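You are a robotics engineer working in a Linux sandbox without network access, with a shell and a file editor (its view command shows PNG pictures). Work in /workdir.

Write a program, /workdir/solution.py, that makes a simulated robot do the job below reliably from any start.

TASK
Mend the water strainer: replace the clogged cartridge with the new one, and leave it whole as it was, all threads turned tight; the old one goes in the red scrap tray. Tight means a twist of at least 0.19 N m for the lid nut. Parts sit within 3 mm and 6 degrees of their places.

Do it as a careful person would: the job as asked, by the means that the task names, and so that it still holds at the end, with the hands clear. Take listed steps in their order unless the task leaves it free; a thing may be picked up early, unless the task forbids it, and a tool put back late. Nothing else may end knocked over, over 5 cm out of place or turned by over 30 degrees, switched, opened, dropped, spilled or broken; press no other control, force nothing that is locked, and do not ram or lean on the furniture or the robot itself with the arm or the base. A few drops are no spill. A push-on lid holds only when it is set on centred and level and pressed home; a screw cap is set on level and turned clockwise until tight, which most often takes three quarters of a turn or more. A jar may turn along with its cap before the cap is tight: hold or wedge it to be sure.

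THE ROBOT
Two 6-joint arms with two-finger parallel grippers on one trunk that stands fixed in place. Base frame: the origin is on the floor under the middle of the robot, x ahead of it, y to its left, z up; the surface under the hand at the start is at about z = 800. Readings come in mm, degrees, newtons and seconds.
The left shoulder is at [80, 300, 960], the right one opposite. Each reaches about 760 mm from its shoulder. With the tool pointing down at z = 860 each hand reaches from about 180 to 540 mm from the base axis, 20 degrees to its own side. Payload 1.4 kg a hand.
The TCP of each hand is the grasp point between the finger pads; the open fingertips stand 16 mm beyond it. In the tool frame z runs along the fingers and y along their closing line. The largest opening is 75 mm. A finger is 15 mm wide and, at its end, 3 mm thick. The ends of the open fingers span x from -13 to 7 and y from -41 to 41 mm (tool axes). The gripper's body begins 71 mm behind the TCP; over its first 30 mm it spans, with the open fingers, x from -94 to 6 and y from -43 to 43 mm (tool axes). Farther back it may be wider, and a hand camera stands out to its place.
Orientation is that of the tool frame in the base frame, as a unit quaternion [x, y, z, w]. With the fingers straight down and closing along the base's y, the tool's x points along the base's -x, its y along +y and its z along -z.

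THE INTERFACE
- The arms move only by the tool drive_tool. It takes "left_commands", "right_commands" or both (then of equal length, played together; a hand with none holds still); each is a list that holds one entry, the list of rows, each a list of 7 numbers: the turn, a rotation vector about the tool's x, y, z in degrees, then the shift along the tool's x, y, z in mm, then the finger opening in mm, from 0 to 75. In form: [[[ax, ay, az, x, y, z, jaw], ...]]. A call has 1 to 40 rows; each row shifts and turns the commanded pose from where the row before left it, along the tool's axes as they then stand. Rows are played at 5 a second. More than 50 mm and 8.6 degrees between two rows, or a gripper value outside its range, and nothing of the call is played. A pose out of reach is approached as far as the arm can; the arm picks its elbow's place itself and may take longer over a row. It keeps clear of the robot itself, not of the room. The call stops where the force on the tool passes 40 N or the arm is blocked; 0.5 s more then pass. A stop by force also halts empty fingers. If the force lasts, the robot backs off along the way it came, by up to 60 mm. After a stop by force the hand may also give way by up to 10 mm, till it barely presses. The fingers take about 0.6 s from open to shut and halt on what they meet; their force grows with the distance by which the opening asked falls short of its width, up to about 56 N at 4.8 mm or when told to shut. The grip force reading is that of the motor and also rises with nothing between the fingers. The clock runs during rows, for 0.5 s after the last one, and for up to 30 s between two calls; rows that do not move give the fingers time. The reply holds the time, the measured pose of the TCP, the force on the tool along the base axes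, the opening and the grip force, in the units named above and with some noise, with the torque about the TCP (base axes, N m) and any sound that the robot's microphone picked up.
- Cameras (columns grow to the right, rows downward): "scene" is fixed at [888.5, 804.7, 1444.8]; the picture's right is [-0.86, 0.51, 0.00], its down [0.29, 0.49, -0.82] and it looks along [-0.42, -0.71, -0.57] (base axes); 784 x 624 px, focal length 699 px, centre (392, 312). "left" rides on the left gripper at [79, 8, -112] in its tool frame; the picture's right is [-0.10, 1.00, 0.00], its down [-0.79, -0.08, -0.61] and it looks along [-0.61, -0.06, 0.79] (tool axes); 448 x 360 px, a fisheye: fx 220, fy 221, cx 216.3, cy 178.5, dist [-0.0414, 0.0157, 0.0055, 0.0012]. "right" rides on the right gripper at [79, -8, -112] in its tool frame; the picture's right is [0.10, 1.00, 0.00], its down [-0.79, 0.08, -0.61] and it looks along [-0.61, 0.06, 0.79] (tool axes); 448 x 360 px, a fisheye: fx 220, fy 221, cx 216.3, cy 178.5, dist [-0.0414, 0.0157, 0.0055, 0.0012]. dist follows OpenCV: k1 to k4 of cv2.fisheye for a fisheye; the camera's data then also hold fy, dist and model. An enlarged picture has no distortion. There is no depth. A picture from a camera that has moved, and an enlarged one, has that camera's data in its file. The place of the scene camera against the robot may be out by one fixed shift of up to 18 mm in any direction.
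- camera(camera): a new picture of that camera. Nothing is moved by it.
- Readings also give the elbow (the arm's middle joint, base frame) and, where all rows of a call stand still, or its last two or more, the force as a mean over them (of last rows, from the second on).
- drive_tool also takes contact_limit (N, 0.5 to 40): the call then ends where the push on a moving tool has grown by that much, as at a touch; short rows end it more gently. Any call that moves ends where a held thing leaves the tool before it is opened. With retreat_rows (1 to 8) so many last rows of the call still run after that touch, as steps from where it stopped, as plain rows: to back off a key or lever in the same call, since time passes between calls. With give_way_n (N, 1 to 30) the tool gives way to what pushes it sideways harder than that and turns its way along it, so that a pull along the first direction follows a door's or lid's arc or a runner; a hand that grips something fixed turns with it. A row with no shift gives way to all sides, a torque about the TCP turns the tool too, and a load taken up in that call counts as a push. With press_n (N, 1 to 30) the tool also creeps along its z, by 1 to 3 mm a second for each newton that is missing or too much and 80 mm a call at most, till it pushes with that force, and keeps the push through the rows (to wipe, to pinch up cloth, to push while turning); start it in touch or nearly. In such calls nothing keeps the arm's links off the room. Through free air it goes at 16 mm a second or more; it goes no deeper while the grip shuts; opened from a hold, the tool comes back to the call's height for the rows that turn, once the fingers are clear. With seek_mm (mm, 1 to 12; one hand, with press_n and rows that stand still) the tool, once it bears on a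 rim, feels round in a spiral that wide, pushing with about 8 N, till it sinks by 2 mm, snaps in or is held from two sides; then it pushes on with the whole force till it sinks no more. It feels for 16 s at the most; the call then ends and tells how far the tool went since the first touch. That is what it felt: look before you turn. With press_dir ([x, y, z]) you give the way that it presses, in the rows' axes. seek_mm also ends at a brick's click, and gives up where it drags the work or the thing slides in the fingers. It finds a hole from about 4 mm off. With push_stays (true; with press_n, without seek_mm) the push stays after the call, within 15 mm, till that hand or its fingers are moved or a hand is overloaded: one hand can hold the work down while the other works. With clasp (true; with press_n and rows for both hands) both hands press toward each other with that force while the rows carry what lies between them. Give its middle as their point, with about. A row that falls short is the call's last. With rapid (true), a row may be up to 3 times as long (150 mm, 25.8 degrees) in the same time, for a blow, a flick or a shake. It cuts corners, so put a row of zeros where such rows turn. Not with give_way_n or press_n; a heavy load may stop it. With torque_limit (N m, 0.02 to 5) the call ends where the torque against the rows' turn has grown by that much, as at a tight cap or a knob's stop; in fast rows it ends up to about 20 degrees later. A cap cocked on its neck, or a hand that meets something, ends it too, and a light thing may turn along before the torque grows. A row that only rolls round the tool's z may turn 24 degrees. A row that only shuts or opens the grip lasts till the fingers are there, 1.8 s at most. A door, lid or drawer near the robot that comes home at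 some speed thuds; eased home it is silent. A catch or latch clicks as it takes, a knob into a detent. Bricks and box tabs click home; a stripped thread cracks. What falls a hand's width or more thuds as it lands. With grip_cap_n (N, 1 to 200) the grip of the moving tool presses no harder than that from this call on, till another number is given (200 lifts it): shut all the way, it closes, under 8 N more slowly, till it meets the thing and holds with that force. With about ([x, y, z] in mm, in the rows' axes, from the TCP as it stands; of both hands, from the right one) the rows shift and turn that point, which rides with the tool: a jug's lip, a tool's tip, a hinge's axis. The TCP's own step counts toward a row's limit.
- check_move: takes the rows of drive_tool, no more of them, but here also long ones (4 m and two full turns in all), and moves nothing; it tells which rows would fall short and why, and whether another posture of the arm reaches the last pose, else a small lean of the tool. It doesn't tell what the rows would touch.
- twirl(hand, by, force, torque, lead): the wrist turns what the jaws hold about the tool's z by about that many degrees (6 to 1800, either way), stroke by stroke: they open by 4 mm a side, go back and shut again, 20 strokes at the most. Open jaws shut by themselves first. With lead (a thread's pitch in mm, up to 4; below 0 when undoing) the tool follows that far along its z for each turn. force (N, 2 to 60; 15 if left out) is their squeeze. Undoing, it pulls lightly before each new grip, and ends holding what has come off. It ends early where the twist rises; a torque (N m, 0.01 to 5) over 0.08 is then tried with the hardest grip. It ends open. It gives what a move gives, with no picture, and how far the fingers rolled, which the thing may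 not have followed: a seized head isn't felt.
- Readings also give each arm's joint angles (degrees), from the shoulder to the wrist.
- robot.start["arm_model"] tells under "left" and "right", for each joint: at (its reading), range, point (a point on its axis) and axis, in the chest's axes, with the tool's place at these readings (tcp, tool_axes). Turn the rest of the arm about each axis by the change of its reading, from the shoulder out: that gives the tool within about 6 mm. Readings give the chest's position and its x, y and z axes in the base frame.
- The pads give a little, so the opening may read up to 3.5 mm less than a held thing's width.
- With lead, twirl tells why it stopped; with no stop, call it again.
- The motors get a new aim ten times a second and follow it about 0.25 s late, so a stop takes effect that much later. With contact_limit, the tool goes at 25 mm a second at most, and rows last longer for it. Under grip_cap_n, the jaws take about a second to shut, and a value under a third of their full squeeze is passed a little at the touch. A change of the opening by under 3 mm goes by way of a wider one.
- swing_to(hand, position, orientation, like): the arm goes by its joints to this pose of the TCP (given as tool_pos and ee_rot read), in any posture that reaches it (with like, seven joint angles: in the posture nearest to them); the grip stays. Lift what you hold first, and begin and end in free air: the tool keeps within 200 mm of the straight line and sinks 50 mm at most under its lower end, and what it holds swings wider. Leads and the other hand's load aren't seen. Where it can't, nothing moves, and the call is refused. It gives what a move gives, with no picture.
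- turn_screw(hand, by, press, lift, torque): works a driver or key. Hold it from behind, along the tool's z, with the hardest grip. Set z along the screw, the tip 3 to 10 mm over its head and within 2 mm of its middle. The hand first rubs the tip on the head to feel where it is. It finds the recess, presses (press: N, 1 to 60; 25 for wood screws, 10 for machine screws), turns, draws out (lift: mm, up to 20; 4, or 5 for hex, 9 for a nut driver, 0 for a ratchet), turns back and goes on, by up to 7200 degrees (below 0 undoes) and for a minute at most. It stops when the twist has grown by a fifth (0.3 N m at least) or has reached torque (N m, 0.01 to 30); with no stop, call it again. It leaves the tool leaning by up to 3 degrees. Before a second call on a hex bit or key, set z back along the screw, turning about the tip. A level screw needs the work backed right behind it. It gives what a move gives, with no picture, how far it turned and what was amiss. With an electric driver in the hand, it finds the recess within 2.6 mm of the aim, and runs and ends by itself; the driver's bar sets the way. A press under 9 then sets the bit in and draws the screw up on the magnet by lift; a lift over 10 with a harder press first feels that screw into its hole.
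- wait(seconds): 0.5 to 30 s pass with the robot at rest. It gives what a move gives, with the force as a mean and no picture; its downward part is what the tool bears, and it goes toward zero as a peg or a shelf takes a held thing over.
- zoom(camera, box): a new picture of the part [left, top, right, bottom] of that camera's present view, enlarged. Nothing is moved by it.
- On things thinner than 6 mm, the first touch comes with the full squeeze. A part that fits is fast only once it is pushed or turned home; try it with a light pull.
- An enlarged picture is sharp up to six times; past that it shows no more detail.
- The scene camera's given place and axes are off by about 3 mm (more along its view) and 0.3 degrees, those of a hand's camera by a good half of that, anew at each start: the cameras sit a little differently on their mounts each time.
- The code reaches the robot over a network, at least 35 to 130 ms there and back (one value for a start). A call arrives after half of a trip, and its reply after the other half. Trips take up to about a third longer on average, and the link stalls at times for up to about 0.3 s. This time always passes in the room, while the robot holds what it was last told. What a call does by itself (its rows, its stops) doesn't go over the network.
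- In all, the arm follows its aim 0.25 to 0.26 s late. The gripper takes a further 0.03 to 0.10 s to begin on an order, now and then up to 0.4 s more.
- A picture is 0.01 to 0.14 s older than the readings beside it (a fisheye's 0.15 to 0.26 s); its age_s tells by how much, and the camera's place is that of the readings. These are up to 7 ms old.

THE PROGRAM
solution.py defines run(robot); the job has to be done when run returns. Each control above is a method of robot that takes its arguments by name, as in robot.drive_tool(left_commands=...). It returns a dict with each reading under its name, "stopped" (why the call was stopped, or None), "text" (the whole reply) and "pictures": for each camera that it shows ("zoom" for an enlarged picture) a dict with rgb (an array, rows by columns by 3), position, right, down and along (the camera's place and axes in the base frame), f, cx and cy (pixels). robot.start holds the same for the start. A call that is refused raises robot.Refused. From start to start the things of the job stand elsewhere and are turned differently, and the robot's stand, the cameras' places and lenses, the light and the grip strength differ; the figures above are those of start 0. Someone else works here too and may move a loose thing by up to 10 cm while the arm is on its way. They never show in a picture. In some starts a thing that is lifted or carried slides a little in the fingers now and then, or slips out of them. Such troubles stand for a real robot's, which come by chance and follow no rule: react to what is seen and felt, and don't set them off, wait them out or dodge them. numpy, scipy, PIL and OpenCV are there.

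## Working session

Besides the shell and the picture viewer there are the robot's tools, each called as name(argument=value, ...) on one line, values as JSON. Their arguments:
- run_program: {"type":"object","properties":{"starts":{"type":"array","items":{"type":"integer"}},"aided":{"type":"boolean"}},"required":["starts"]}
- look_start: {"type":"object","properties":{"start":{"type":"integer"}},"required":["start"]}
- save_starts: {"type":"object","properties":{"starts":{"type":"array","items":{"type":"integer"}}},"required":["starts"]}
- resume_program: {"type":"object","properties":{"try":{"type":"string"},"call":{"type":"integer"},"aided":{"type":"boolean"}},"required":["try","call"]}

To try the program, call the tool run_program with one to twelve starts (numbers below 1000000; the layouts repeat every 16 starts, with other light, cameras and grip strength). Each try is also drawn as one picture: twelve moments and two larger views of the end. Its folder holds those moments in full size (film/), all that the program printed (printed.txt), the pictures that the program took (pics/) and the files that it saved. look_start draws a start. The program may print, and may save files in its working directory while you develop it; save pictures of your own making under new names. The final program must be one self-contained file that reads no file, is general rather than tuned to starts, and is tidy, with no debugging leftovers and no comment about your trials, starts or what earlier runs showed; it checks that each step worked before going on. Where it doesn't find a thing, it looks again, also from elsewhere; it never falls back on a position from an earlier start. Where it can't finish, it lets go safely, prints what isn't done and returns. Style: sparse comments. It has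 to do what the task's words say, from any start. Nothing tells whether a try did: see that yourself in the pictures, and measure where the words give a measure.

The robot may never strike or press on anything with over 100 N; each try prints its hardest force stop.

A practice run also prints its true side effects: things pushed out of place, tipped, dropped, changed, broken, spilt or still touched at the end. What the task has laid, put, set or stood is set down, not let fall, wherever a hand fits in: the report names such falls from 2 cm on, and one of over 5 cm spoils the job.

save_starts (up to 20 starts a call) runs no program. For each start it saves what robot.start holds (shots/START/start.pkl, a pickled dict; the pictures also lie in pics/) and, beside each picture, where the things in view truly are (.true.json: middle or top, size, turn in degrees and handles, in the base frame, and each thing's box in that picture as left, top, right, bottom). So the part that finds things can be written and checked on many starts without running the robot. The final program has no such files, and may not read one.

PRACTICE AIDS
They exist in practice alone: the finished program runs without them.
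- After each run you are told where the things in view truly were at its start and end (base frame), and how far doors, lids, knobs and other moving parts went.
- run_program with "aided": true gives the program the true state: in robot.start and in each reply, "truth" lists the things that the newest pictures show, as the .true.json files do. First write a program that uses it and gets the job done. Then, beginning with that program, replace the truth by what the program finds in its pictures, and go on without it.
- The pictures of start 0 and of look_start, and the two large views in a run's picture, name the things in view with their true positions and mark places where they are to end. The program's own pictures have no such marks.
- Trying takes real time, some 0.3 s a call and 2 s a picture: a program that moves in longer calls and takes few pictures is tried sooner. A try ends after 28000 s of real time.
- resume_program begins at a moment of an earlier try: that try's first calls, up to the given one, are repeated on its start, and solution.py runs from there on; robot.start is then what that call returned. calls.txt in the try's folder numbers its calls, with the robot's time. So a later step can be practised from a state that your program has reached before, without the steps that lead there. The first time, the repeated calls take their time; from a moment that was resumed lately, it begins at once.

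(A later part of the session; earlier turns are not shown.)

```bash
cd /workdir && ls && wc -l src/*.py solution.py && cat mk.sh
```

```text
__pycache__
cal.pkl
calib.py
ed.py
ex2.py
ex3.py
ex4.py
exlib.py
hy.pkl
kin.py
lib.py
mk.sh
mock.py
pics
runs
sheet.py
shots
solution.py
src
src_v14
src_v16
src_v17
src_x3
start0
t1.py
t10.py
t11.py
t12.py
t13.py
t14.py
t15.py
t16.py
t17.py
t18.py
t19.py
t2.py
t20.py
t21.py
t22.py
t23.py
t24.py
t25.py
t26.py
t27.py
t28.py
t29.py
t3.py
t30.py
t31.py
t4.py
t5.py
t6.py
t7.py
t8.py
t9.py
tools.py
v
vis.py
   122 src/a_geom.py
   387 src/b_vision.py
   269 src/c_arm.py
   808 src/d_job.py
    54 src/dev.py
     1 src/e_all.py
    14 src/e_survey.py
    23 src/e_x4.py
    37 src/x1.py
    48 src/x2.py
    81 src/x3.py
    18 src/x5.py
  1641 solution.py
  3503 total
#!/bin/bash
cd /workdir/src; cat a_geom.py b_vision.py c_arm.py dev.py "$@" > ../solution.py; python3 -m py_compile ../solution.py
```

```bash
cd /workdir && cat src/d_job.py
```

```text
# ---------------------------------------------------------------- the job

LEAN = 10      # at this lean the wrist stands right over the pinch point
SWING = 95     # half a stroke on a nut, in degrees
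THREAD = 1440  # degrees from home to free
TIGHT = .19    # N m
LEVEL = 888    # fingers and loads cross the bench above this height
STRAINER = (72, 28, 66)
PARK = {'right': hand_pose([245, -330, 995], 0, LEAN), 'left': hand_pose([235, 300, 1000], 0, LEAN)}
GATE = hand_pose([235, 80, 990], -20, LEAN)    # the left hand's way round the leaflet
LOOKOUTS = {'right': [([260, -110, 985], 10), ([270, -270, 985], 0), ([280, 20, 975], 30), ([370, -150, 960], 15)],
            'left': [([235, 80, 985], -20), ([260, -10, 975], -30), ([340, 60, 960], -10)]}
RETRY_OFFSETS = [(.4, 0), (1, 0), (-.8, 0), (2, 0), (.4, 1.4), (.4, -1.4), (-2, 0)]    # ahead of the hand, across


class Part:
    """A loose thing: half length, half width and height, how high and wide it is gripped, its seat's x and z."""

    def __init__(self, name, shape, guesses, size, pinch=0, width=0, seat=(0, 0), fitted=False, sag=0):
        self.name, self.shape, self.guesses, self.size = name, shape, guesses, size
        self.pinch, self.width, self.seat, self.fitted, self.sag = pinch, width, seat, fitted, sag
        self.round = size[0] == size[1]
        self.T = None


class Nut(Part):
    def __init__(self, x):
        super().__init__('a nut', nut_shape, nut_guesses, (13, 13, 16), 11, 23.5, (x, LID_TOP), True)
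        self.tight, self.turned = True, 0


class Job:
    def __init__(self, robot):
        self.right, self.left = self.arms = [Arm(robot, 'right'), Arm(robot, 'left')]
        self.arm, self.calibrated = None, set()
        self.strainer = Whereabouts(self.arms)
        self.bare = np.zeros(GRID.shape[:2], bool)
        self.nuts = [Nut(STUD_X), Nut(-STUD_X)]
        self.lid = Part('the lid', lid_shape, lid_guesses, (70, 26, 24), 18, 43.6, (0, BODY_TOP), True, .13)
        self.old = Part('the old cartridge', old_shape, old_guesses, (16, 16, 50), 45, 30.6, (0, WELL_FLOOR), True)
        self.new = Part('the new cartridge', new_shape, new_guesses, (16, 16, 50), 45, 30.4, (0, WELL_FLOOR))
        self.tray = Part('the tray', tray_shape, tray_guesses, (61, 60, 30))
        self.parts = [*self.nuts, self.lid, self.old, self.new, self.tray]
        self.held = self.grip = None

    def steps(self):
        first, second = self.nuts
        return [('raise the hands', self.clear_start),
                ('find the parts', self.survey),
                ('take off the first nut', lambda: self.take_off_nut(first)),
                ('take off the second nut', lambda: self.take_off_nut(second)),
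                ('take off the lid', self.take_off_lid),
                ('scrap the old cartridge', self.scrap_old),
                ('fit the new cartridge', self.fit_new),
                ('put the lid back', self.fit_lid),
                ('screw on the second nut', lambda: self.screw_on(second)),
                ('screw on the first nut', lambda: self.screw_on(first))]

    def on_strainer(self, x, z):
        return carry(self.strainer.T, [x, 0, z])

    def seat(self, part):
        return pose(self.on_strainer(*part.seat), self.strainer.T[:3, :3])

    def stations(self, part):
        """The lowest and the highest pose of the part on its way in and out of the strainer."""
        return [self.seat(part), raised(self.seat(part), 72 - part.seat[1])]

    @property
    def load(self):
        """The held part's pose."""
        return self.arm.frame @ self.grip

    # ------------------------------------------------------------ getting about

    def clear_start(self):
        self.right.move(raised(self.right.T, max(0, 930 - self.right.pinch[2])), PARK['right'], step=30, still=0)
        left = self.left
        if left.pinch[2] < 970:
            heading, radius = left.heading(left.pinch), np.linalg.norm((left.pinch - left.shoulder)[:2])
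            low, axis = raised(left.T, max(0, 915 - left.pinch[2])), left.shoulder * [1, 1, 0]
            last = -np.degrees(np.arcsin(min(1, (left.shoulder[1] - 100) / radius)))
            arc = [pose(axis + yawed(a - heading) @ (low[:3, 3] - axis), low[:3, :3])
                   for a in np.arange(heading, last, -4)]
            left.move(low, step=10)
            left.move(*arc, GATE, step=30, still=0)
        left.move(PARK['left'], step=30, still=0)

    def below_level(self, T):
        return LEVEL + (max(0, self.held.pinch - 12) if self.held else 0) - carry(T, PINCH)[2]

    def rise(self):
        lack = self.below_level(self.arm.T)
        if lack > 6:
            self.arm.move(self.arm.within_reach(raised(self.arm.T, lack + 3)), step=10, still=1)

    def travel(self, T, **options):
        """Goes up, across and down to the pose."""
        self.rise()
        lack = self.below_level(T)
        above = self.arm.within_reach(raised(T, max(0, lack)))
        if lack > 6:
            self.arm.move(above, step=30, still=1, **options)
            self.arm.move(T, step=12)
        else:
            self.arm.move(above, step=30, **options)

    def stow(self):
        if self.arm:
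            self.rise()
            self.arm.move(*[GATE] * (self.arm is self.left), PARK[self.arm.side], step=35, still=0)
            self.arm = None

    def use(self, arm):
        if arm is not self.arm:
            self.stow()
            self.arm = arm
            if arm is self.left:
                arm.move(GATE, step=35, still=0)
        if arm not in self.calibrated:
            self.seek_strainer(here=False)

    def apart(self, arm, points):
        """Whether the hand keeps clear of the other one, which is parked, at these points."""
        other = PARK['left' if arm is self.right else 'right']
        return np.linalg.norm(np.asarray(points)[..., :2] - other[:2, 3], axis=-1) > 210

    def choose(self, part, poses, later=(), leans=(10, 15, 20, 25, 30, 35, 40)):
        """The arm and the least lean that reach the part in all these poses, and if possible in the later ones too."""
        def room(arm, lean, T):
            point = carry(T, [0, 0, part.pinch])
            yaw = arm.heading(point) if part.round else self.square_to(yaw_of(T), point, arm)
            return arm.room(arm.joints_for(hand_pose(point, yaw, lean))) if self.apart(arm, point) else -99
        for goals, enough in [([*poses, *later], 10), ([*poses, *later], 5), (poses, 10), (poses, 0)]:
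            for lean in leans:
                rooms = {arm: min(room(arm, lean, T) for T in goals) for arm in self.arms}
                arm = max(rooms, key=lambda a: min(rooms[a], 15) + 3 * (a is self.arm and rooms[a] > enough))
                if rooms[arm] > enough:
                    log('choose', arm.side, lean, '%.1f' % rooms[arm], len(goals))  # DEV
                    return arm, lean
        raise Trouble('neither arm reaches the work')

    # ------------------------------------------------------------ looking

    def look(self, points=None):
        view = self.arm.look(points)
        if self.held:
            for dz in (-2, 2):
                view.cover(corners(raised(self.load, dz), self.held.size, 1.5))
        return view

    def overviews(self, here=True, glance=True):
        """Whole pictures: from where the hand is, then from the lookouts."""
        for lookout in [None] * here + LOOKOUTS[self.arm.side]:
            if lookout:
                self.travel(hand_pose(*lookout, 20))
                if glance:
                    self.glance(24)
            view = self.look()
            shot('over', view)  # DEV
            yield view

    def strainer_shape(self):
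        return strainer_shape(self.lid.fitted, [nut.seat[0] for nut in self.nuts if nut.tight],
                              [nut.seat[0] for nut in self.nuts if nut.fitted and not nut.tight])

    def seek_strainer(self, here=True):
        shape = self.strainer_shape()
        for overview in self.overviews(here, glance=False):
            for point in brass_patches(overview)[:3]:
                T = upright(point, self.strainer.x[2])
                view = self.look(corners(T, (85, 85, 66)))
                fit = locate(view, shape, T, (40, 40, 25, 5, 5, 90), 44, range(-90, 90, 10), (-18, 0, 18), 4)
                fit = locate(view, shape, fit.T, (15, 15, 15, 4, 4, 5), 8, (-3, 0, 3))
                shot('seek', view, fit); log('seek %.2f' % fit.score, fit.T[:3, 3], '%.1f %.1f' % (yaw_of(fit.T), tilt_of(fit.T)), tr('body'))  # DEV
                if fit.score > .62:
                    fit.spread *= 6
                    self.strainer.update(self.arm, fit)
                    self.calibrated.add(self.arm)
                    return
        raise Trouble('the strainer is not to be seen')

    def glance(self, reach):
        """Brings the strainer's place up to date with a picture from the hand, and returns that if it shows it."""
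        T = self.strainer.T
        view = self.look(corners(T, STRAINER, reach))
        spread = np.array([-1, 0, 1] if reach > 10 else [0])
        fit = locate(view, self.strainer_shape(), T, (15, 15, 15, 5, 5, 5), reach, 5 * spread, 10 * spread,
                     max(2.5, reach / 10))
        shot('s', view, fit); log('   sight %.2f' % fit.score, gap(T, fit.T), self.arm.mount, self.strainer.x)  # DEV
        if fit.score > .62 and tilt_of(fit.T) < 6:
            self.strainer.update(self.arm, fit)
            return view

    def sight(self, reach=6):
        view = self.glance(reach) or self.glance(36)
        if not view:
            raise Trouble('the strainer is not where it was')
        return view

    def hover(self, target, **options):
        """Travels to a pose that is given against the strainer, and makes sure of it."""
        for _ in range(3):
            self.travel(target(), **options)
            self.sight(20)
            if np.linalg.norm(gap(self.arm.T, self.arm.within_reach(target()))[:3]) < 12:
                return
        raise Trouble('the hand does not get over the strainer')

    def seated(self, part, view=None, play=4):
        """Whether a picture shows the part at its seat, or at most `play` above it."""
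        T = self.seat(part)
        view = view or self.look(corners(T, part.size, 20))
        if part in (self.old, self.new):
            colour = view.colour(carry(T, [[x, y, z] for x in (-8, 0, 8) for y in (-8, 0, 8) for z in (42, 49)]))
            shot('seated', view); log('   seated', part.name, colour * 10)  # DEV
            return colour[BROWN] > .3 if part is self.old else colour[BRASS] < .25
        if part is self.lid:
            fit = locate(view, part.shape, T, [.7] * 6, 1, step=1)
        else:
            fit = locate(view, part.shape, raised(T, 2), (.7, .7, 4, 1, 1, 1), 1, lifts=(-2, 0, 2), step=1)
        shot('seated', view, fit); log('   seated', part.name, '%.2f' % fit.score, gap(T, fit.T), '%.0f' % getattr(part, 'turned', 0))  # DEV
        return fit.score > (.52 if part is self.lid else .42) and -5 < fit.T[2, 3] - T[2, 3] < play

    def examine(self, part, T, reach):
        """Fits the part's shape to an enlarged picture of the place T on the bench."""
        T = raised(upright(T[:3, 3], yaw_of(T)), 2 * (part is self.new))
        view = self.look(corners(T, part.size, reach))
        turns = (0,) if part.round else range(-48, 48, 6) if reach > 15 else (-5, 0, 5)
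        fit = locate(view, part.shape, T, (reach, reach, 4, 1.5, 1.5, .1 if part.round else 30), reach, turns,
                     (-8, 0, 8) if part.round else (0,), min(4, part.size[1] / 8))
        if part is self.new and view.colour(carry(fit.T, [[0, 0, z] for z in range(30, 51, 4)]))[BROWN] > .2:
            fit.score = 0
        shot('ex', view, fit); log('   examine', part.name, '%.2f' % fit.score, gap(T, fit.T), fit.T[:3, 3])  # DEV
        return fit

    def spot(self, part, overview):
        """Tries the likeliest places of the part in a whole picture."""
        others = [nut.T for nut in self.nuts if nut is not part and nut.T is not None]
        fits = []
        for T in part.guesses(overview, part.T)[:4]:
            if all(np.linalg.norm(gap(T, S)[:2]) > 18 for S in others):
                fits.append(self.examine(part, T, 16))
                if fits[-1].score > .62:
                    break
        best = max(fits, key=lambda fit: fit.score, default=None)
        if best and best.score > .52:
            part.T = best.T
            return True
        return False

    def find(self, part):
        """Looks where the part was, then all round; tells whether it was still there."""
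        if part.T is not None:
            fit = self.examine(part, part.T, 14)
            if fit.score > .5:
                part.T = fit.T
                return True
        for arm in [self.arm] + [a for a in self.arms if a is not self.arm and not self.held]:
            self.use(arm)
            if any(self.spot(part, overview) for overview in self.overviews()):
                log('FOUND', part.name, part.T[:3, 3], '%.0f' % yaw_of(part.T), tr(part.name[-3:], 'nuts'))  # DEV
                return False
        raise Trouble(part.name + ' is not to be seen')

    def holds(self, part):
        return abs(self.arm.width - part.width) < 4

    def check_hold(self):
        """Measures how the part lies in the fingers."""
        arm, part = self.arm, self.held
        if not self.holds(part):
            raise Trouble(part.name + ' is not in the fingers')
        view = arm.look(corners(self.load, part.size, 10))
        fits = []
        for tilt, reach in [(0, 6), (0, 10), (-12, 8), (12, 8)]:
            T = arm.frame @ pose(PINCH, rot([0, tilt, 0])) @ pose(-PINCH) @ self.grip
            sigma = reach / 2 * np.array([1, 1, 1, 1, 1, .03 if part.round else 1])
            fits.append(locate(view, part.shape, T, sigma, reach, lifts=reach * np.array([-.7, 0, .7]), step=1.5))
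            if fits[-1].score > .62:
                break
        fit = max(fits, key=lambda fit: fit.score - .08 * (fit is not fits[0]))
        shot('held', view, fit); log('   held', part.name, '%.2f' % fit.score, gap(self.load, fit.T), 'tilt %.1f' % tilt_of(fit.T), arm.width, len(fits))  # DEV
        if fit.score > .5:
            self.grip = inv(arm.frame) @ fit.T

    # ------------------------------------------------------------ picking up

    def clearance(self, part, points):
        """How far points on the bench lie from all else that the job has there; tall things count as wider."""
        things = [(self.strainer.T, (100, 26, 66))] + [(p.T, p.size) for p in self.parts if p is not part and p.T is not None]
        return np.min([distance_from(T, size, points) - .3 * max(0, size[2] - 16) for T, size in things], 0)

    def square_to(self, yaw, point, arm):
        """The hand heading at the point that closes the fingers along a thing with this heading."""
        return arm.heading(point) + wrap(yaw + 90 - arm.heading(point), 180)

    def lid_twist(self, arm):
< truncated lines 301-458 >
...orth > -99 and room > part.size[1] + 6 else None

    def park(self):
        """Sets the held part down on a bare piece of bench."""
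        arm, part = self.arm, self.held
        bare, T = self.bare.copy(), None
        for _ in range(4):
            spot = self.free_spot(part, arm, bare)
            if spot is None or T is not None and np.linalg.norm(gap(T, spot)[:2]) < 6:
                break
            T = upright(spot[:3, 3], arm.heading(spot[:3, 3])) if part.round else spot
            self.travel(self.carrying(T[:3, 3] + UP * (LEVEL - TABLE - 10), yaw_of(T)))
            view = self.look()
            shot('spot', view)  # DEV
            bare &= ~in_the_way(view, distance_from(T, part.size) < 25)
        if T is None:
            for overview in self.overviews():
                self.bare |= bare_bench(overview)
            raise Trouble('there is no room on the bench for ' + part.name)
        self.set_down(T[:3, 3], yaw_of(T))

    def line_up(self, yaw, mouth, offset):
        """Brings the held part over its seat, just above the height `mouth`; tells whether it got there."""
        arm, part = self.arm, self.held
        for k in range(12):
            self.sight()
            foot = self.load[:3, 3]
            above, arc = foot[2] - TABLE - mouth, arm.levers(foot)[:3, 1]
            error = (self.seat(part)[:2, 3] + yawed(yaw_of(arm.T) + 180)[:2, :2] @ offset - foot[:2] +
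                     arc[:2] / arc[2] * (above + 1))
            if not part.round:
                error = np.r_[error, wrap(yaw() - yaw_of(self.load))]
            log('   servo', '%.1f' % above, error)  # DEV
            if np.linalg.norm(error) > 18:
                break
            if not 1.5 < above < 13:
                arm.dip(above - 7)
            elif np.linalg.norm(error) > .6 + .1 * k:
                arm.nudge(foot, error)
            else:
                return True
        return False

    def insert(self, yaw, mouth, seat):
        """Lowers the held part into the strainer, from the height `mouth` to the height `seat`."""
        arm, part = self.arm, self.held
        x, touch = part.seat[0], 0

        def goal(z):
            return self.carrying(self.on_strainer(x, z), yaw())

        def height():
            return self.load[2, 3] - TABLE

        self.hover(lambda: goal(max(mouth + 20, 78)))
        for ahead, across in RETRY_OFFSETS:
            self.check_hold()
            arm.move(goal(mouth + 8), step=8)
            if self.line_up(yaw, mouth, (ahead - .85 * touch, across)):
                arm.dip(height() - max(seat, mouth - 9), 3)
                self.sight()
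                log('dipped', '%.1f' % (height() - mouth), self.load[:3, 3] - self.on_strainer(x, 0), arm.force, tr(part.name[-3:], 'nuts'))  # DEV
                if height() > mouth - 4:
                    # The height of the touch shows how far the pictures are out along the line of sight.
                    touch = np.clip(height() - mouth, -3, 2)
                else:
                    if height() > seat + 2:
                        arm.move(goal(seat - 3), step=5)
                        self.sight()
                    log('lowered', '%.1f' % (height() - seat), self.load[:3, 3] - self.on_strainer(x, 0), arm.force)  # DEV
                    if height() > seat + 2:
                        arm.dip(height() - seat + 4, 2)
                        self.sight()
                        log('pressed', '%.1f' % (height() - seat), self.load[:3, 3] - self.on_strainer(x, 0), arm.force)  # DEV
                    if height() < seat + 3:
                        part.fitted = True
                        self.release()
                        return self.rise()
            arm.move(goal(mouth + 20), step=6)
            self.sight()
        raise Trouble(part.name + ' does not go in')

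    def missing(self, part):
        """Notes that the part is not at its seat after all."""
        part.fitted, part.T = False, upright(self.seat(part)[:3, 3], self.strainer.x[2])
        return Trouble(part.name + ' is not in its place')

    # ------------------------------------------------------------ the nuts

    def on_nut(self, nut, angle, z=None):
        point = self.on_strainer(nut.seat[0], z or LID_TOP + 11.5 + np.clip(nut.turned, 0, THREAD) / 360)
        return hand_pose(point, self.arm.heading(point) + angle, LEAN)

    def hand_angle(self):
        return wrap(yaw_of(self.arm.T) + 180 - self.arm.heading(self.arm.pinch))

    def roll(self, nut, to, per=8, **options):
        """Turns the hand about the stud to this angle from the arm's heading."""
        start = self.hand_angle()
        angles = np.linspace(start, to, int(abs(to - start) / per) + 2)[1:]
        self.arm.swivel([self.on_nut(nut, angle) for angle in angles], **options)

    def straddle(self, nut, start):
        """Puts the open fingers round a nut, after trying the stroke out above it."""
        self.use(self.choose(nut, self.stations(nut), leans=[LEAN])[0])
        arm, seen = self.arm, False
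        self.hover(lambda: self.on_nut(nut, 0, 84), jaw=44)
        for angle in (-start, 0, start):
            self.roll(nut, angle, 16, rapid=True, still=4)
            seen |= self.seated(nut, self.sight(), 9)
        nut.tight = False
        if not seen:
            raise self.missing(nut)
        arm.move(arm.within_reach(self.on_nut(nut, start), 4), jaw=41, step=8)
        self.settle_on(lambda: self.on_nut(nut, start), self.sight)
        self.shut_on(nut)

    def regrip(self, nut, start):
        self.arm.rest(41)
        self.strainer.loosen(.3)
        self.roll(nut, start, 16, rapid=True, still=4)
        self.settle_on(lambda: self.on_nut(nut, start), self.sight, 2.2)
        self.shut_on(nut)

    def stroke(self, nut, to, **options):
        start = self.hand_angle()
        try:
            self.roll(nut, to, learn=False, still=1, **options)
        finally:
            nut.turned += self.hand_angle() - start
        log('stroke %.0f' % nut.turned, self.arm.width, self.seat(nut)[:3, 3] - self.arm.pinch, self.arm.force, self.arm.torque * 100, nut_truth(self, nut))  # DEV
        if not self.holds(nut):
            raise Trouble('the fingers slipped off a nut')

    def unscrew(self, nut):
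        self.straddle(nut, -SWING)
        arm = self.arm
        for _ in range(14):
            if nut.turned + 2 * SWING < THREAD + 40:
                self.stroke(nut, SWING)
            else:
                before, grip = arm.pinch[2], inv(arm.frame) @ raised(self.seat(nut), 3.6)
                self.stroke(nut, SWING, draw=20)
                log('drawn', arm.pinch[2] - before, arm.force)  # DEV
                if arm.pinch[2] < before + 14:
                    arm.dip(arm.pinch[2] - before - 26, 2)
                log('lift', arm.pinch[2] - before, arm.force)  # DEV
                if arm.pinch[2] > before + 7:
                    return self.take_up(nut, arm.frame @ grip)
            self.regrip(nut, -SWING)
        raise Trouble('a nut does not come off')

    def screw_on(self, nut):
        if not nut.fitted:
            if not self.held:
                self.fetch(nut, self.stations(nut))
            nut.turned = THREAD
            self.insert(lambda: self.arm.heading(self.seat(nut)[:3, 3]), STUD_TOP, LID_TOP + 4)
        self.straddle(nut, SWING)
        idle = [.06]
        while nut.turned > 45:
            if self.hand_angle() < 0:
                self.regrip(nut, SWING)
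            to = max(-SWING, self.hand_angle() - nut.turned + 35)
            try:
                self.stroke(nut, to, press=4 * (nut.turned > THREAD - 500), torque_limit=.3)
            except Trouble:
                nut.turned = 0
                raise
            idle.append(self.arm.torque[2])
        self.tighten(nut, np.median(idle))

    def tighten(self, nut, idle):
        """Turns on in small steps till the twist is well over what the task asks."""
        arm, angle, firm = self.arm, self.hand_angle(), 0
        for _ in range(150):
            twist = arm.torque[2] - idle
            firm = firm + 1 if twist > TIGHT + .05 else 0
            if firm > 5 or firm > 1 and twist > TIGHT + .14:
                break
            if angle < -SWING:
                self.regrip(nut, SWING)
                angle = self.hand_angle()
            angle -= np.clip((TIGHT + .16 - twist) / .03, 2.5, 12)
            self.stroke(nut, angle)
        else:
            raise Trouble('a nut does not come tight')
        arm.rest(44, 2)
        nut.turned = 0
        self.rise()
        for angle in (self.hand_angle(), 0, 45):
            self.roll(nut, angle, 16, rapid=True, still=3)
            if self.seated(nut, self.sight(), 2.5):
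                nut.tight = True
                return
        raise Trouble('a nut is not down on the lid')

    # ------------------------------------------------------------ the other steps

    def survey(self):
        self.use(self.right)
        self.hover(lambda: hand_pose(self.on_strainer(0, 130), self.arm.heading(self.on_strainer(0, 0)), LEAN))
        self.bare |= bare_bench(self.look())
        for k, overview in enumerate(self.overviews(here=False)):
            self.bare |= bare_bench(overview)
            unseen = [part for part in (self.tray, self.new) if part.T is None and not self.spot(part, overview)]
            if k >= 2 and not unseen:
                break
        for part in unseen:
            self.use(self.left)
            self.find(part)
        log('survey', self.tray.T[:3, 3], self.new.T[:3, 3], self.strainer.x, tr('tray', 'new c', 'body'))  # DEV
        # Room is kept for the lid before the nuts are put down.
        self.lid.T = self.free_spot(self.lid, self.choose(self.lid, self.stations(self.lid))[0], self.bare)

    def take_off_nut(self, nut):
        if nut.fitted:
            self.unscrew(nut)
        if self.held:
            self.park()
        self.find(nut)

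    def take_off_lid(self):
        if self.lid.fitted:
            self.lift_out(self.lid, 66)
        if self.held:
            self.park()
        self.find(self.lid)

    def over_tray(self, height):
        return self.tray.T[:3, 3] * [1, 1, 0] + [0, -12, TABLE + height]

    def scrapped(self):
        """Whether the old cartridge is seen in the tray."""
        view = self.look()
        layers, shown = view.plan(18)
        area = (layers[BROWN][shown & (distance_from(self.tray.T, (45, 45)) == 0)] > .25).sum() * CELL ** 2
        shot('tray', view); log('scrapped', area, tr('clog', 'tray'))  # DEV
        return area > 500

    def scrap_old(self):
        later = [pose(self.over_tray(z)) for z in (3, 55)]
        if self.old.fitted:
            self.lift_out(self.old, 54, later)
        elif not self.held:
            self.use(self.choose(self.old, later)[0])
            self.travel(hand_pose(self.over_tray(110), self.arm.heading(self.over_tray(0)) / 2, LEAN))
            self.find(self.tray)
            if self.scrapped():
                return
            self.fetch(self.old, later)
        for _ in range(4):
            yaw = self.arm.heading(self.over_tray(0)) / 2
            self.travel(self.carrying(self.over_tray(76), yaw))
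            if self.find(self.tray):
                self.set_down(self.over_tray(3), yaw)
                if self.scrapped():
                    return
                break
        raise Trouble('the old cartridge is not in the tray')

    def fit_new(self):
        if not self.new.fitted:
            if not self.held:
                self.fetch(self.new, self.stations(self.new))
            self.insert(lambda: self.arm.heading(self.on_strainer(0, 0)), BODY_TOP, WELL_FLOOR)
        if not self.seated(self.new, self.sight()):
            raise self.missing(self.new)
        log(tr('new c', 'body'))  # DEV

    def fit_lid(self):
        if not self.lid.fitted:
            if not self.held:
                self.fetch(self.lid, self.stations(self.lid))
            middle = self.on_strainer(0, 0)
            roll = wrap(yaw_of(self.carrying(middle, self.strainer.x[2])) + 180 - self.arm.heading(middle))
            self.insert(lambda: self.strainer.x[2] + 180 * (abs(roll) > 110), STUD_TOP, BODY_TOP)
        if not self.seated(self.lid, self.sight()):
            raise Trouble('the lid is not down on the strainer')
        log(tr('r lid', 'body'))  # DEV

    # ------------------------------------------------------------ trouble

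    def come_free(self):
        """Takes stock of the fingers after a trouble and lifts the hand; returns a part that has slipped out."""
        lost = self.held if self.held and not self.holds(self.held) else None
        if lost:
            lost.T = upright(self.load[:3, 3], yaw_of(self.load))
            self.held, self.arm.sag = None, 0
            log('LOST', lost.name, self.load[:3, 3], tr(lost.name[-3:], 'nuts'))  # DEV
        if self.arm:
            if not self.held:
                self.arm.rest(max(self.arm.width, 44), 2)
            self.rise()
        for arm in self.arms:
            if not arm.in_step:
                arm.resync()
        return lost

    def recover(self, afresh):
        """Gets ready for another try; `afresh` also gives up the present grip."""
        lost = self.come_free()
        if lost and np.linalg.norm(gap(lost.T, self.seat(lost))[:2]) < 20 and self.seated(lost, play=6):
            lost.T, lost.fitted = None, True
        if self.arm:
            self.seek_strainer()
        if afresh and self.held:
            self.park()

    def attempt(self, step, tries=7):
        """Does a step, trying again after trouble; returns the last trouble if it cannot be done."""
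        for k in range(tries):
            try:
                if k:
                    self.recover(k in (3, 5))
                return step()
            except Exception as error:
                log('TROUBLE', repr(error), tb())  # DEV
                trouble = error
        return trouble

    def leave(self):
        """Puts down what is still held and takes the hand away."""
        for k in range(4):
            try:
                self.come_free()
                if self.held and k < 2:
                    self.park()
                elif self.held:
                    self.arm.dip(self.load[2, 3] - TABLE, 1)
                    self.release()
                return self.stow()
            except Exception as error:
                print('While clearing away:', error)


def run(robot):
    robot = Spy(robot)  # DEV
    job = Job(robot)
    steps = job.steps()
    steps = dev_steps(job, steps)  # DEV
    for k, (name, step) in enumerate(steps):
        log('=====', name)  # DEV
        trouble = job.attempt(step)
        if trouble:
            print('Stopped: %s. Not done: %s.' % (trouble, ', '.join(name for name, _ in steps[k:])))
            break
    else:
        print('The strainer is mended.')
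    job.leave()
    log('end', tr('nuts', 'r lid', 'body', 'cartridge'))  # DEV
```

```bash
cd /workdir && sed -n 298,462p src/d_job.py
```

```text
        return arm.heading(point) + wrap(yaw + 90 - arm.heading(point), 180)

    def lid_twist(self, arm):
        """The hand's heading against the lid's when the lid is gripped on the strainer."""
        return self.square_to(self.strainer.x[2], self.on_strainer(0, 0), arm) - self.strainer.x[2]

    def facing(self, part, lean):
        """The hand heading for picking the part off the bench."""
        arm, point = self.arm, carry(part.T, [0, 0, part.pinch])
        heading = arm.heading(point)

        def reaches(yaw):
            return arm.room(arm.joints_for(hand_pose(point, yaw, lean))) > 10

        if part is self.lid:
            kept = yaw_of(part.T) + self.lid_twist(arm)
            return kept if reaches(kept) else self.square_to(yaw_of(part.T), point, arm)

        def worth(yaw):
            fingers = point[:2] + np.outer((-1, 1), yawed(yaw)[:2, 1]) * (part.width / 2 + 18)
            return min(self.clearance(part, fingers).min(), 12) - .02 * abs(yaw - heading) + 30 * reaches(yaw)
        return max(heading + np.arange(-90, 91, 15), key=worth)

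    def settle_on(self, target, look, tolerance=1.6):
        """Brings the open fingers to the target, by looking and correcting."""
        arm = self.arm

        def error():
            return carry(target(), PINCH) - arm.pinch

        for k in range(9):
            look()
            log('   settle', error())  # DEV
            if np.abs(error()).max() > 14:
                break
            grace = min(.3 * k, 1.5)
            level = abs(error()[2]) < 2.6 + grace
            if level and np.linalg.norm(error()[:2]) < tolerance + grace:
                return
            if k == 5 or k == 2 and not level:
                arm.move(arm.within_reach(raised(target(), 16), 4), step=8, still=1)
                arm.move(arm.within_reach(target(), 4), step=8)
                continue
            if not level:
                arm.dip(-error()[2])
            if np.linalg.norm(error()[:2]) > tolerance:
                arm.nudge(arm.pinch, error()[:2])
        raise Trouble('the fingers do not get round the part')

    def take_up(self, part, T):
        """Notes that the part, whose pose is T, now rides with the hand."""
        if part.round:
            T = pose(T[:3, 3], yawed(yaw_of(self.arm.T) + 180))
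        self.held, self.grip, self.arm.sag = part, inv(self.arm.frame) @ T, part.sag
        part.T, part.fitted = None, False

    def shut_on(self, part):
        self.arm.rest(0, 2)
        log('grasp', part.name, self.arm.width, self.arm.force)  # DEV
        if not self.holds(part):
            raise Trouble('the fingers missed ' + part.name)

    def fetch(self, part, later):
        """Picks the part off the bench, if possible with an arm that also reaches its later poses."""
        def target(height):
            return hand_pose(carry(part.T, [0, 0, height]), yaw_of(part.T) + twist if twist else yaw, lean)

        def look():
            fit = self.examine(part, part.T, 10)
            if fit.score < .45:
                raise Trouble(part.name + ' is not where it was')
            part.T = fit.T

        if part.T is None:
            self.find(part)
        for _ in range(5):
            arm, lean = self.choose(part, [part.T, raised(part.T, 30)], later)
            self.use(arm)
            yaw = self.facing(part, lean)
            twist = None if part.round else yaw - yaw_of(part.T)
            self.travel(target(LEVEL - TABLE), jaw=part.width + 26)
            if self.find(part):
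                arm.move(arm.within_reach(target(part.size[2] + 20), 2), step=12)
                if self.find(part):
                    break
        else:
            raise Trouble(part.name + ' is not where it was')
        arm.move(target(part.pinch + 1), step=8)
        self.settle_on(lambda: target(part.pinch), look)
        self.shut_on(part)
        self.take_up(part, pose(part.T[:3, 3], yawed(yaw_of(part.T))))
        self.rise()

    def lift_out(self, part, jaw, later=()):
        """Draws the lid or the old cartridge straight up out of its seat."""
        def target(height):
            point = self.on_strainer(0, part.seat[1] + part.pinch + height)
            yaw = arm.heading(point) if part.round else self.square_to(self.strainer.x[2], point, arm)
            return hand_pose(point, yaw, lean)

        arm, lean = self.choose(part, self.stations(part), later)
        self.use(arm)
        self.hover(lambda: target(32), jaw=jaw)
        arm.move(target(1), step=8)
        self.settle_on(lambda: target(0), self.sight)
        self.shut_on(part)
        self.take_up(part, self.seat(part))
        for height in (9, 25, 47) if part.round else (38,):
            arm.move(target(height), step=6)
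            log('pull', arm.pinch - self.on_strainer(0, 0), arm.force, tr('clog', 'body'))  # DEV
        self.sight()
        self.check_hold()

    # ------------------------------------------------------------ putting down

    def carrying(self, point, yaw):
        """The hand pose that stands the held part upright at this point."""
        return pose(point, yawed(yaw)) @ inv(pose(self.arm.mount) @ self.grip)

    def release(self):
        part, self.held, self.arm.sag = self.held, None, 0
        self.arm.rest(rows=2)
        self.arm.rest(part.width + 18, 2)

    def set_down(self, point, yaw):
        arm, part = self.arm, self.held
        self.check_hold()
        arm.move(self.carrying(point, yaw), step=8)
        if self.load[2, 3] > point[2] + 2.5:
            arm.dip(self.load[2, 3] - point[2] + 1, 3)
        log('set', self.load[:3, 3], point, arm.force)  # DEV
        if self.load[2, 3] > point[2] + 7:
            self.bare &= distance_from(self.load, part.size) > 0
            raise Trouble('something is in the way of ' + part.name)
        part.T = upright(self.load[:3, 3], yaw)
        self.release()
        self.rise()
        arm.rest(rows=2)

    def free_spot(self, part, arm, bare):
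        """The pose on bare bench, within the arm's reach, that leaves most room round the part; None if too little."""
        rows = bare.sum(1)
        bench = bare & np.maximum.accumulate(rows > .4 * rows.max())[:, None]
        clear = np.minimum(cv2.distanceTransform(bench.astype(np.uint8), cv2.DIST_L2, 5) * CELL, self.clearance(part, GRID))
        radius = np.linalg.norm(GRID - arm.shoulder[:2], axis=-1)
        allowed = ((np.abs(radius - 350) < 120) & (np.abs(GRID[..., 0] - 335) < 120) &
                   (GRID[..., 1] < self.tray.T[1, 3] - 25) & self.apart(arm, GRID))
        way = np.linalg.norm(GRID - self.seat(part)[:2, 3], axis=-1)
        bearing = np.degrees(np.arctan2(*(GRID - arm.shoulder[:2]).T[::-1])).T
        best = []
        for turn in (0,) if part.round else range(-80, 81, 20):
            yaw = self.strainer.x[2] + turn
            along = (part.size[0] - part.size[1]) / CELL * yawed(yaw)[:2, 0]
            room = np.min([np.roll(clear, np.int32(along * k), (0, 1)) for k in np.linspace(-1, 1, 5)], 0)
            handy = part.round or np.abs(wrap(yaw + self.lid_twist(arm) - bearing)) < 85
            worth = np.where(allowed & handy, np.minimum(room, part.size[1] + 30) - .04 * way - .03 * abs(turn), -99)
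            cell = np.unravel_index(worth.argmax(), worth.shape)
            best.append((worth[cell], room[cell], upright(GRID[cell], yaw)))
        worth, room, T = max(best, key=lambda b: b[0])
        log('spot', part.name, T[:2, 3], '%.0f %.0f' % (yaw_of(T), room)); barepic(self, bare, T, part)  # DEV
        return T if worth > -99 and room > part.size[1] + 6 else None

    def park(self):
        """Sets the held part down on a bare piece of bench."""
        arm, part = self.arm, self.held
```

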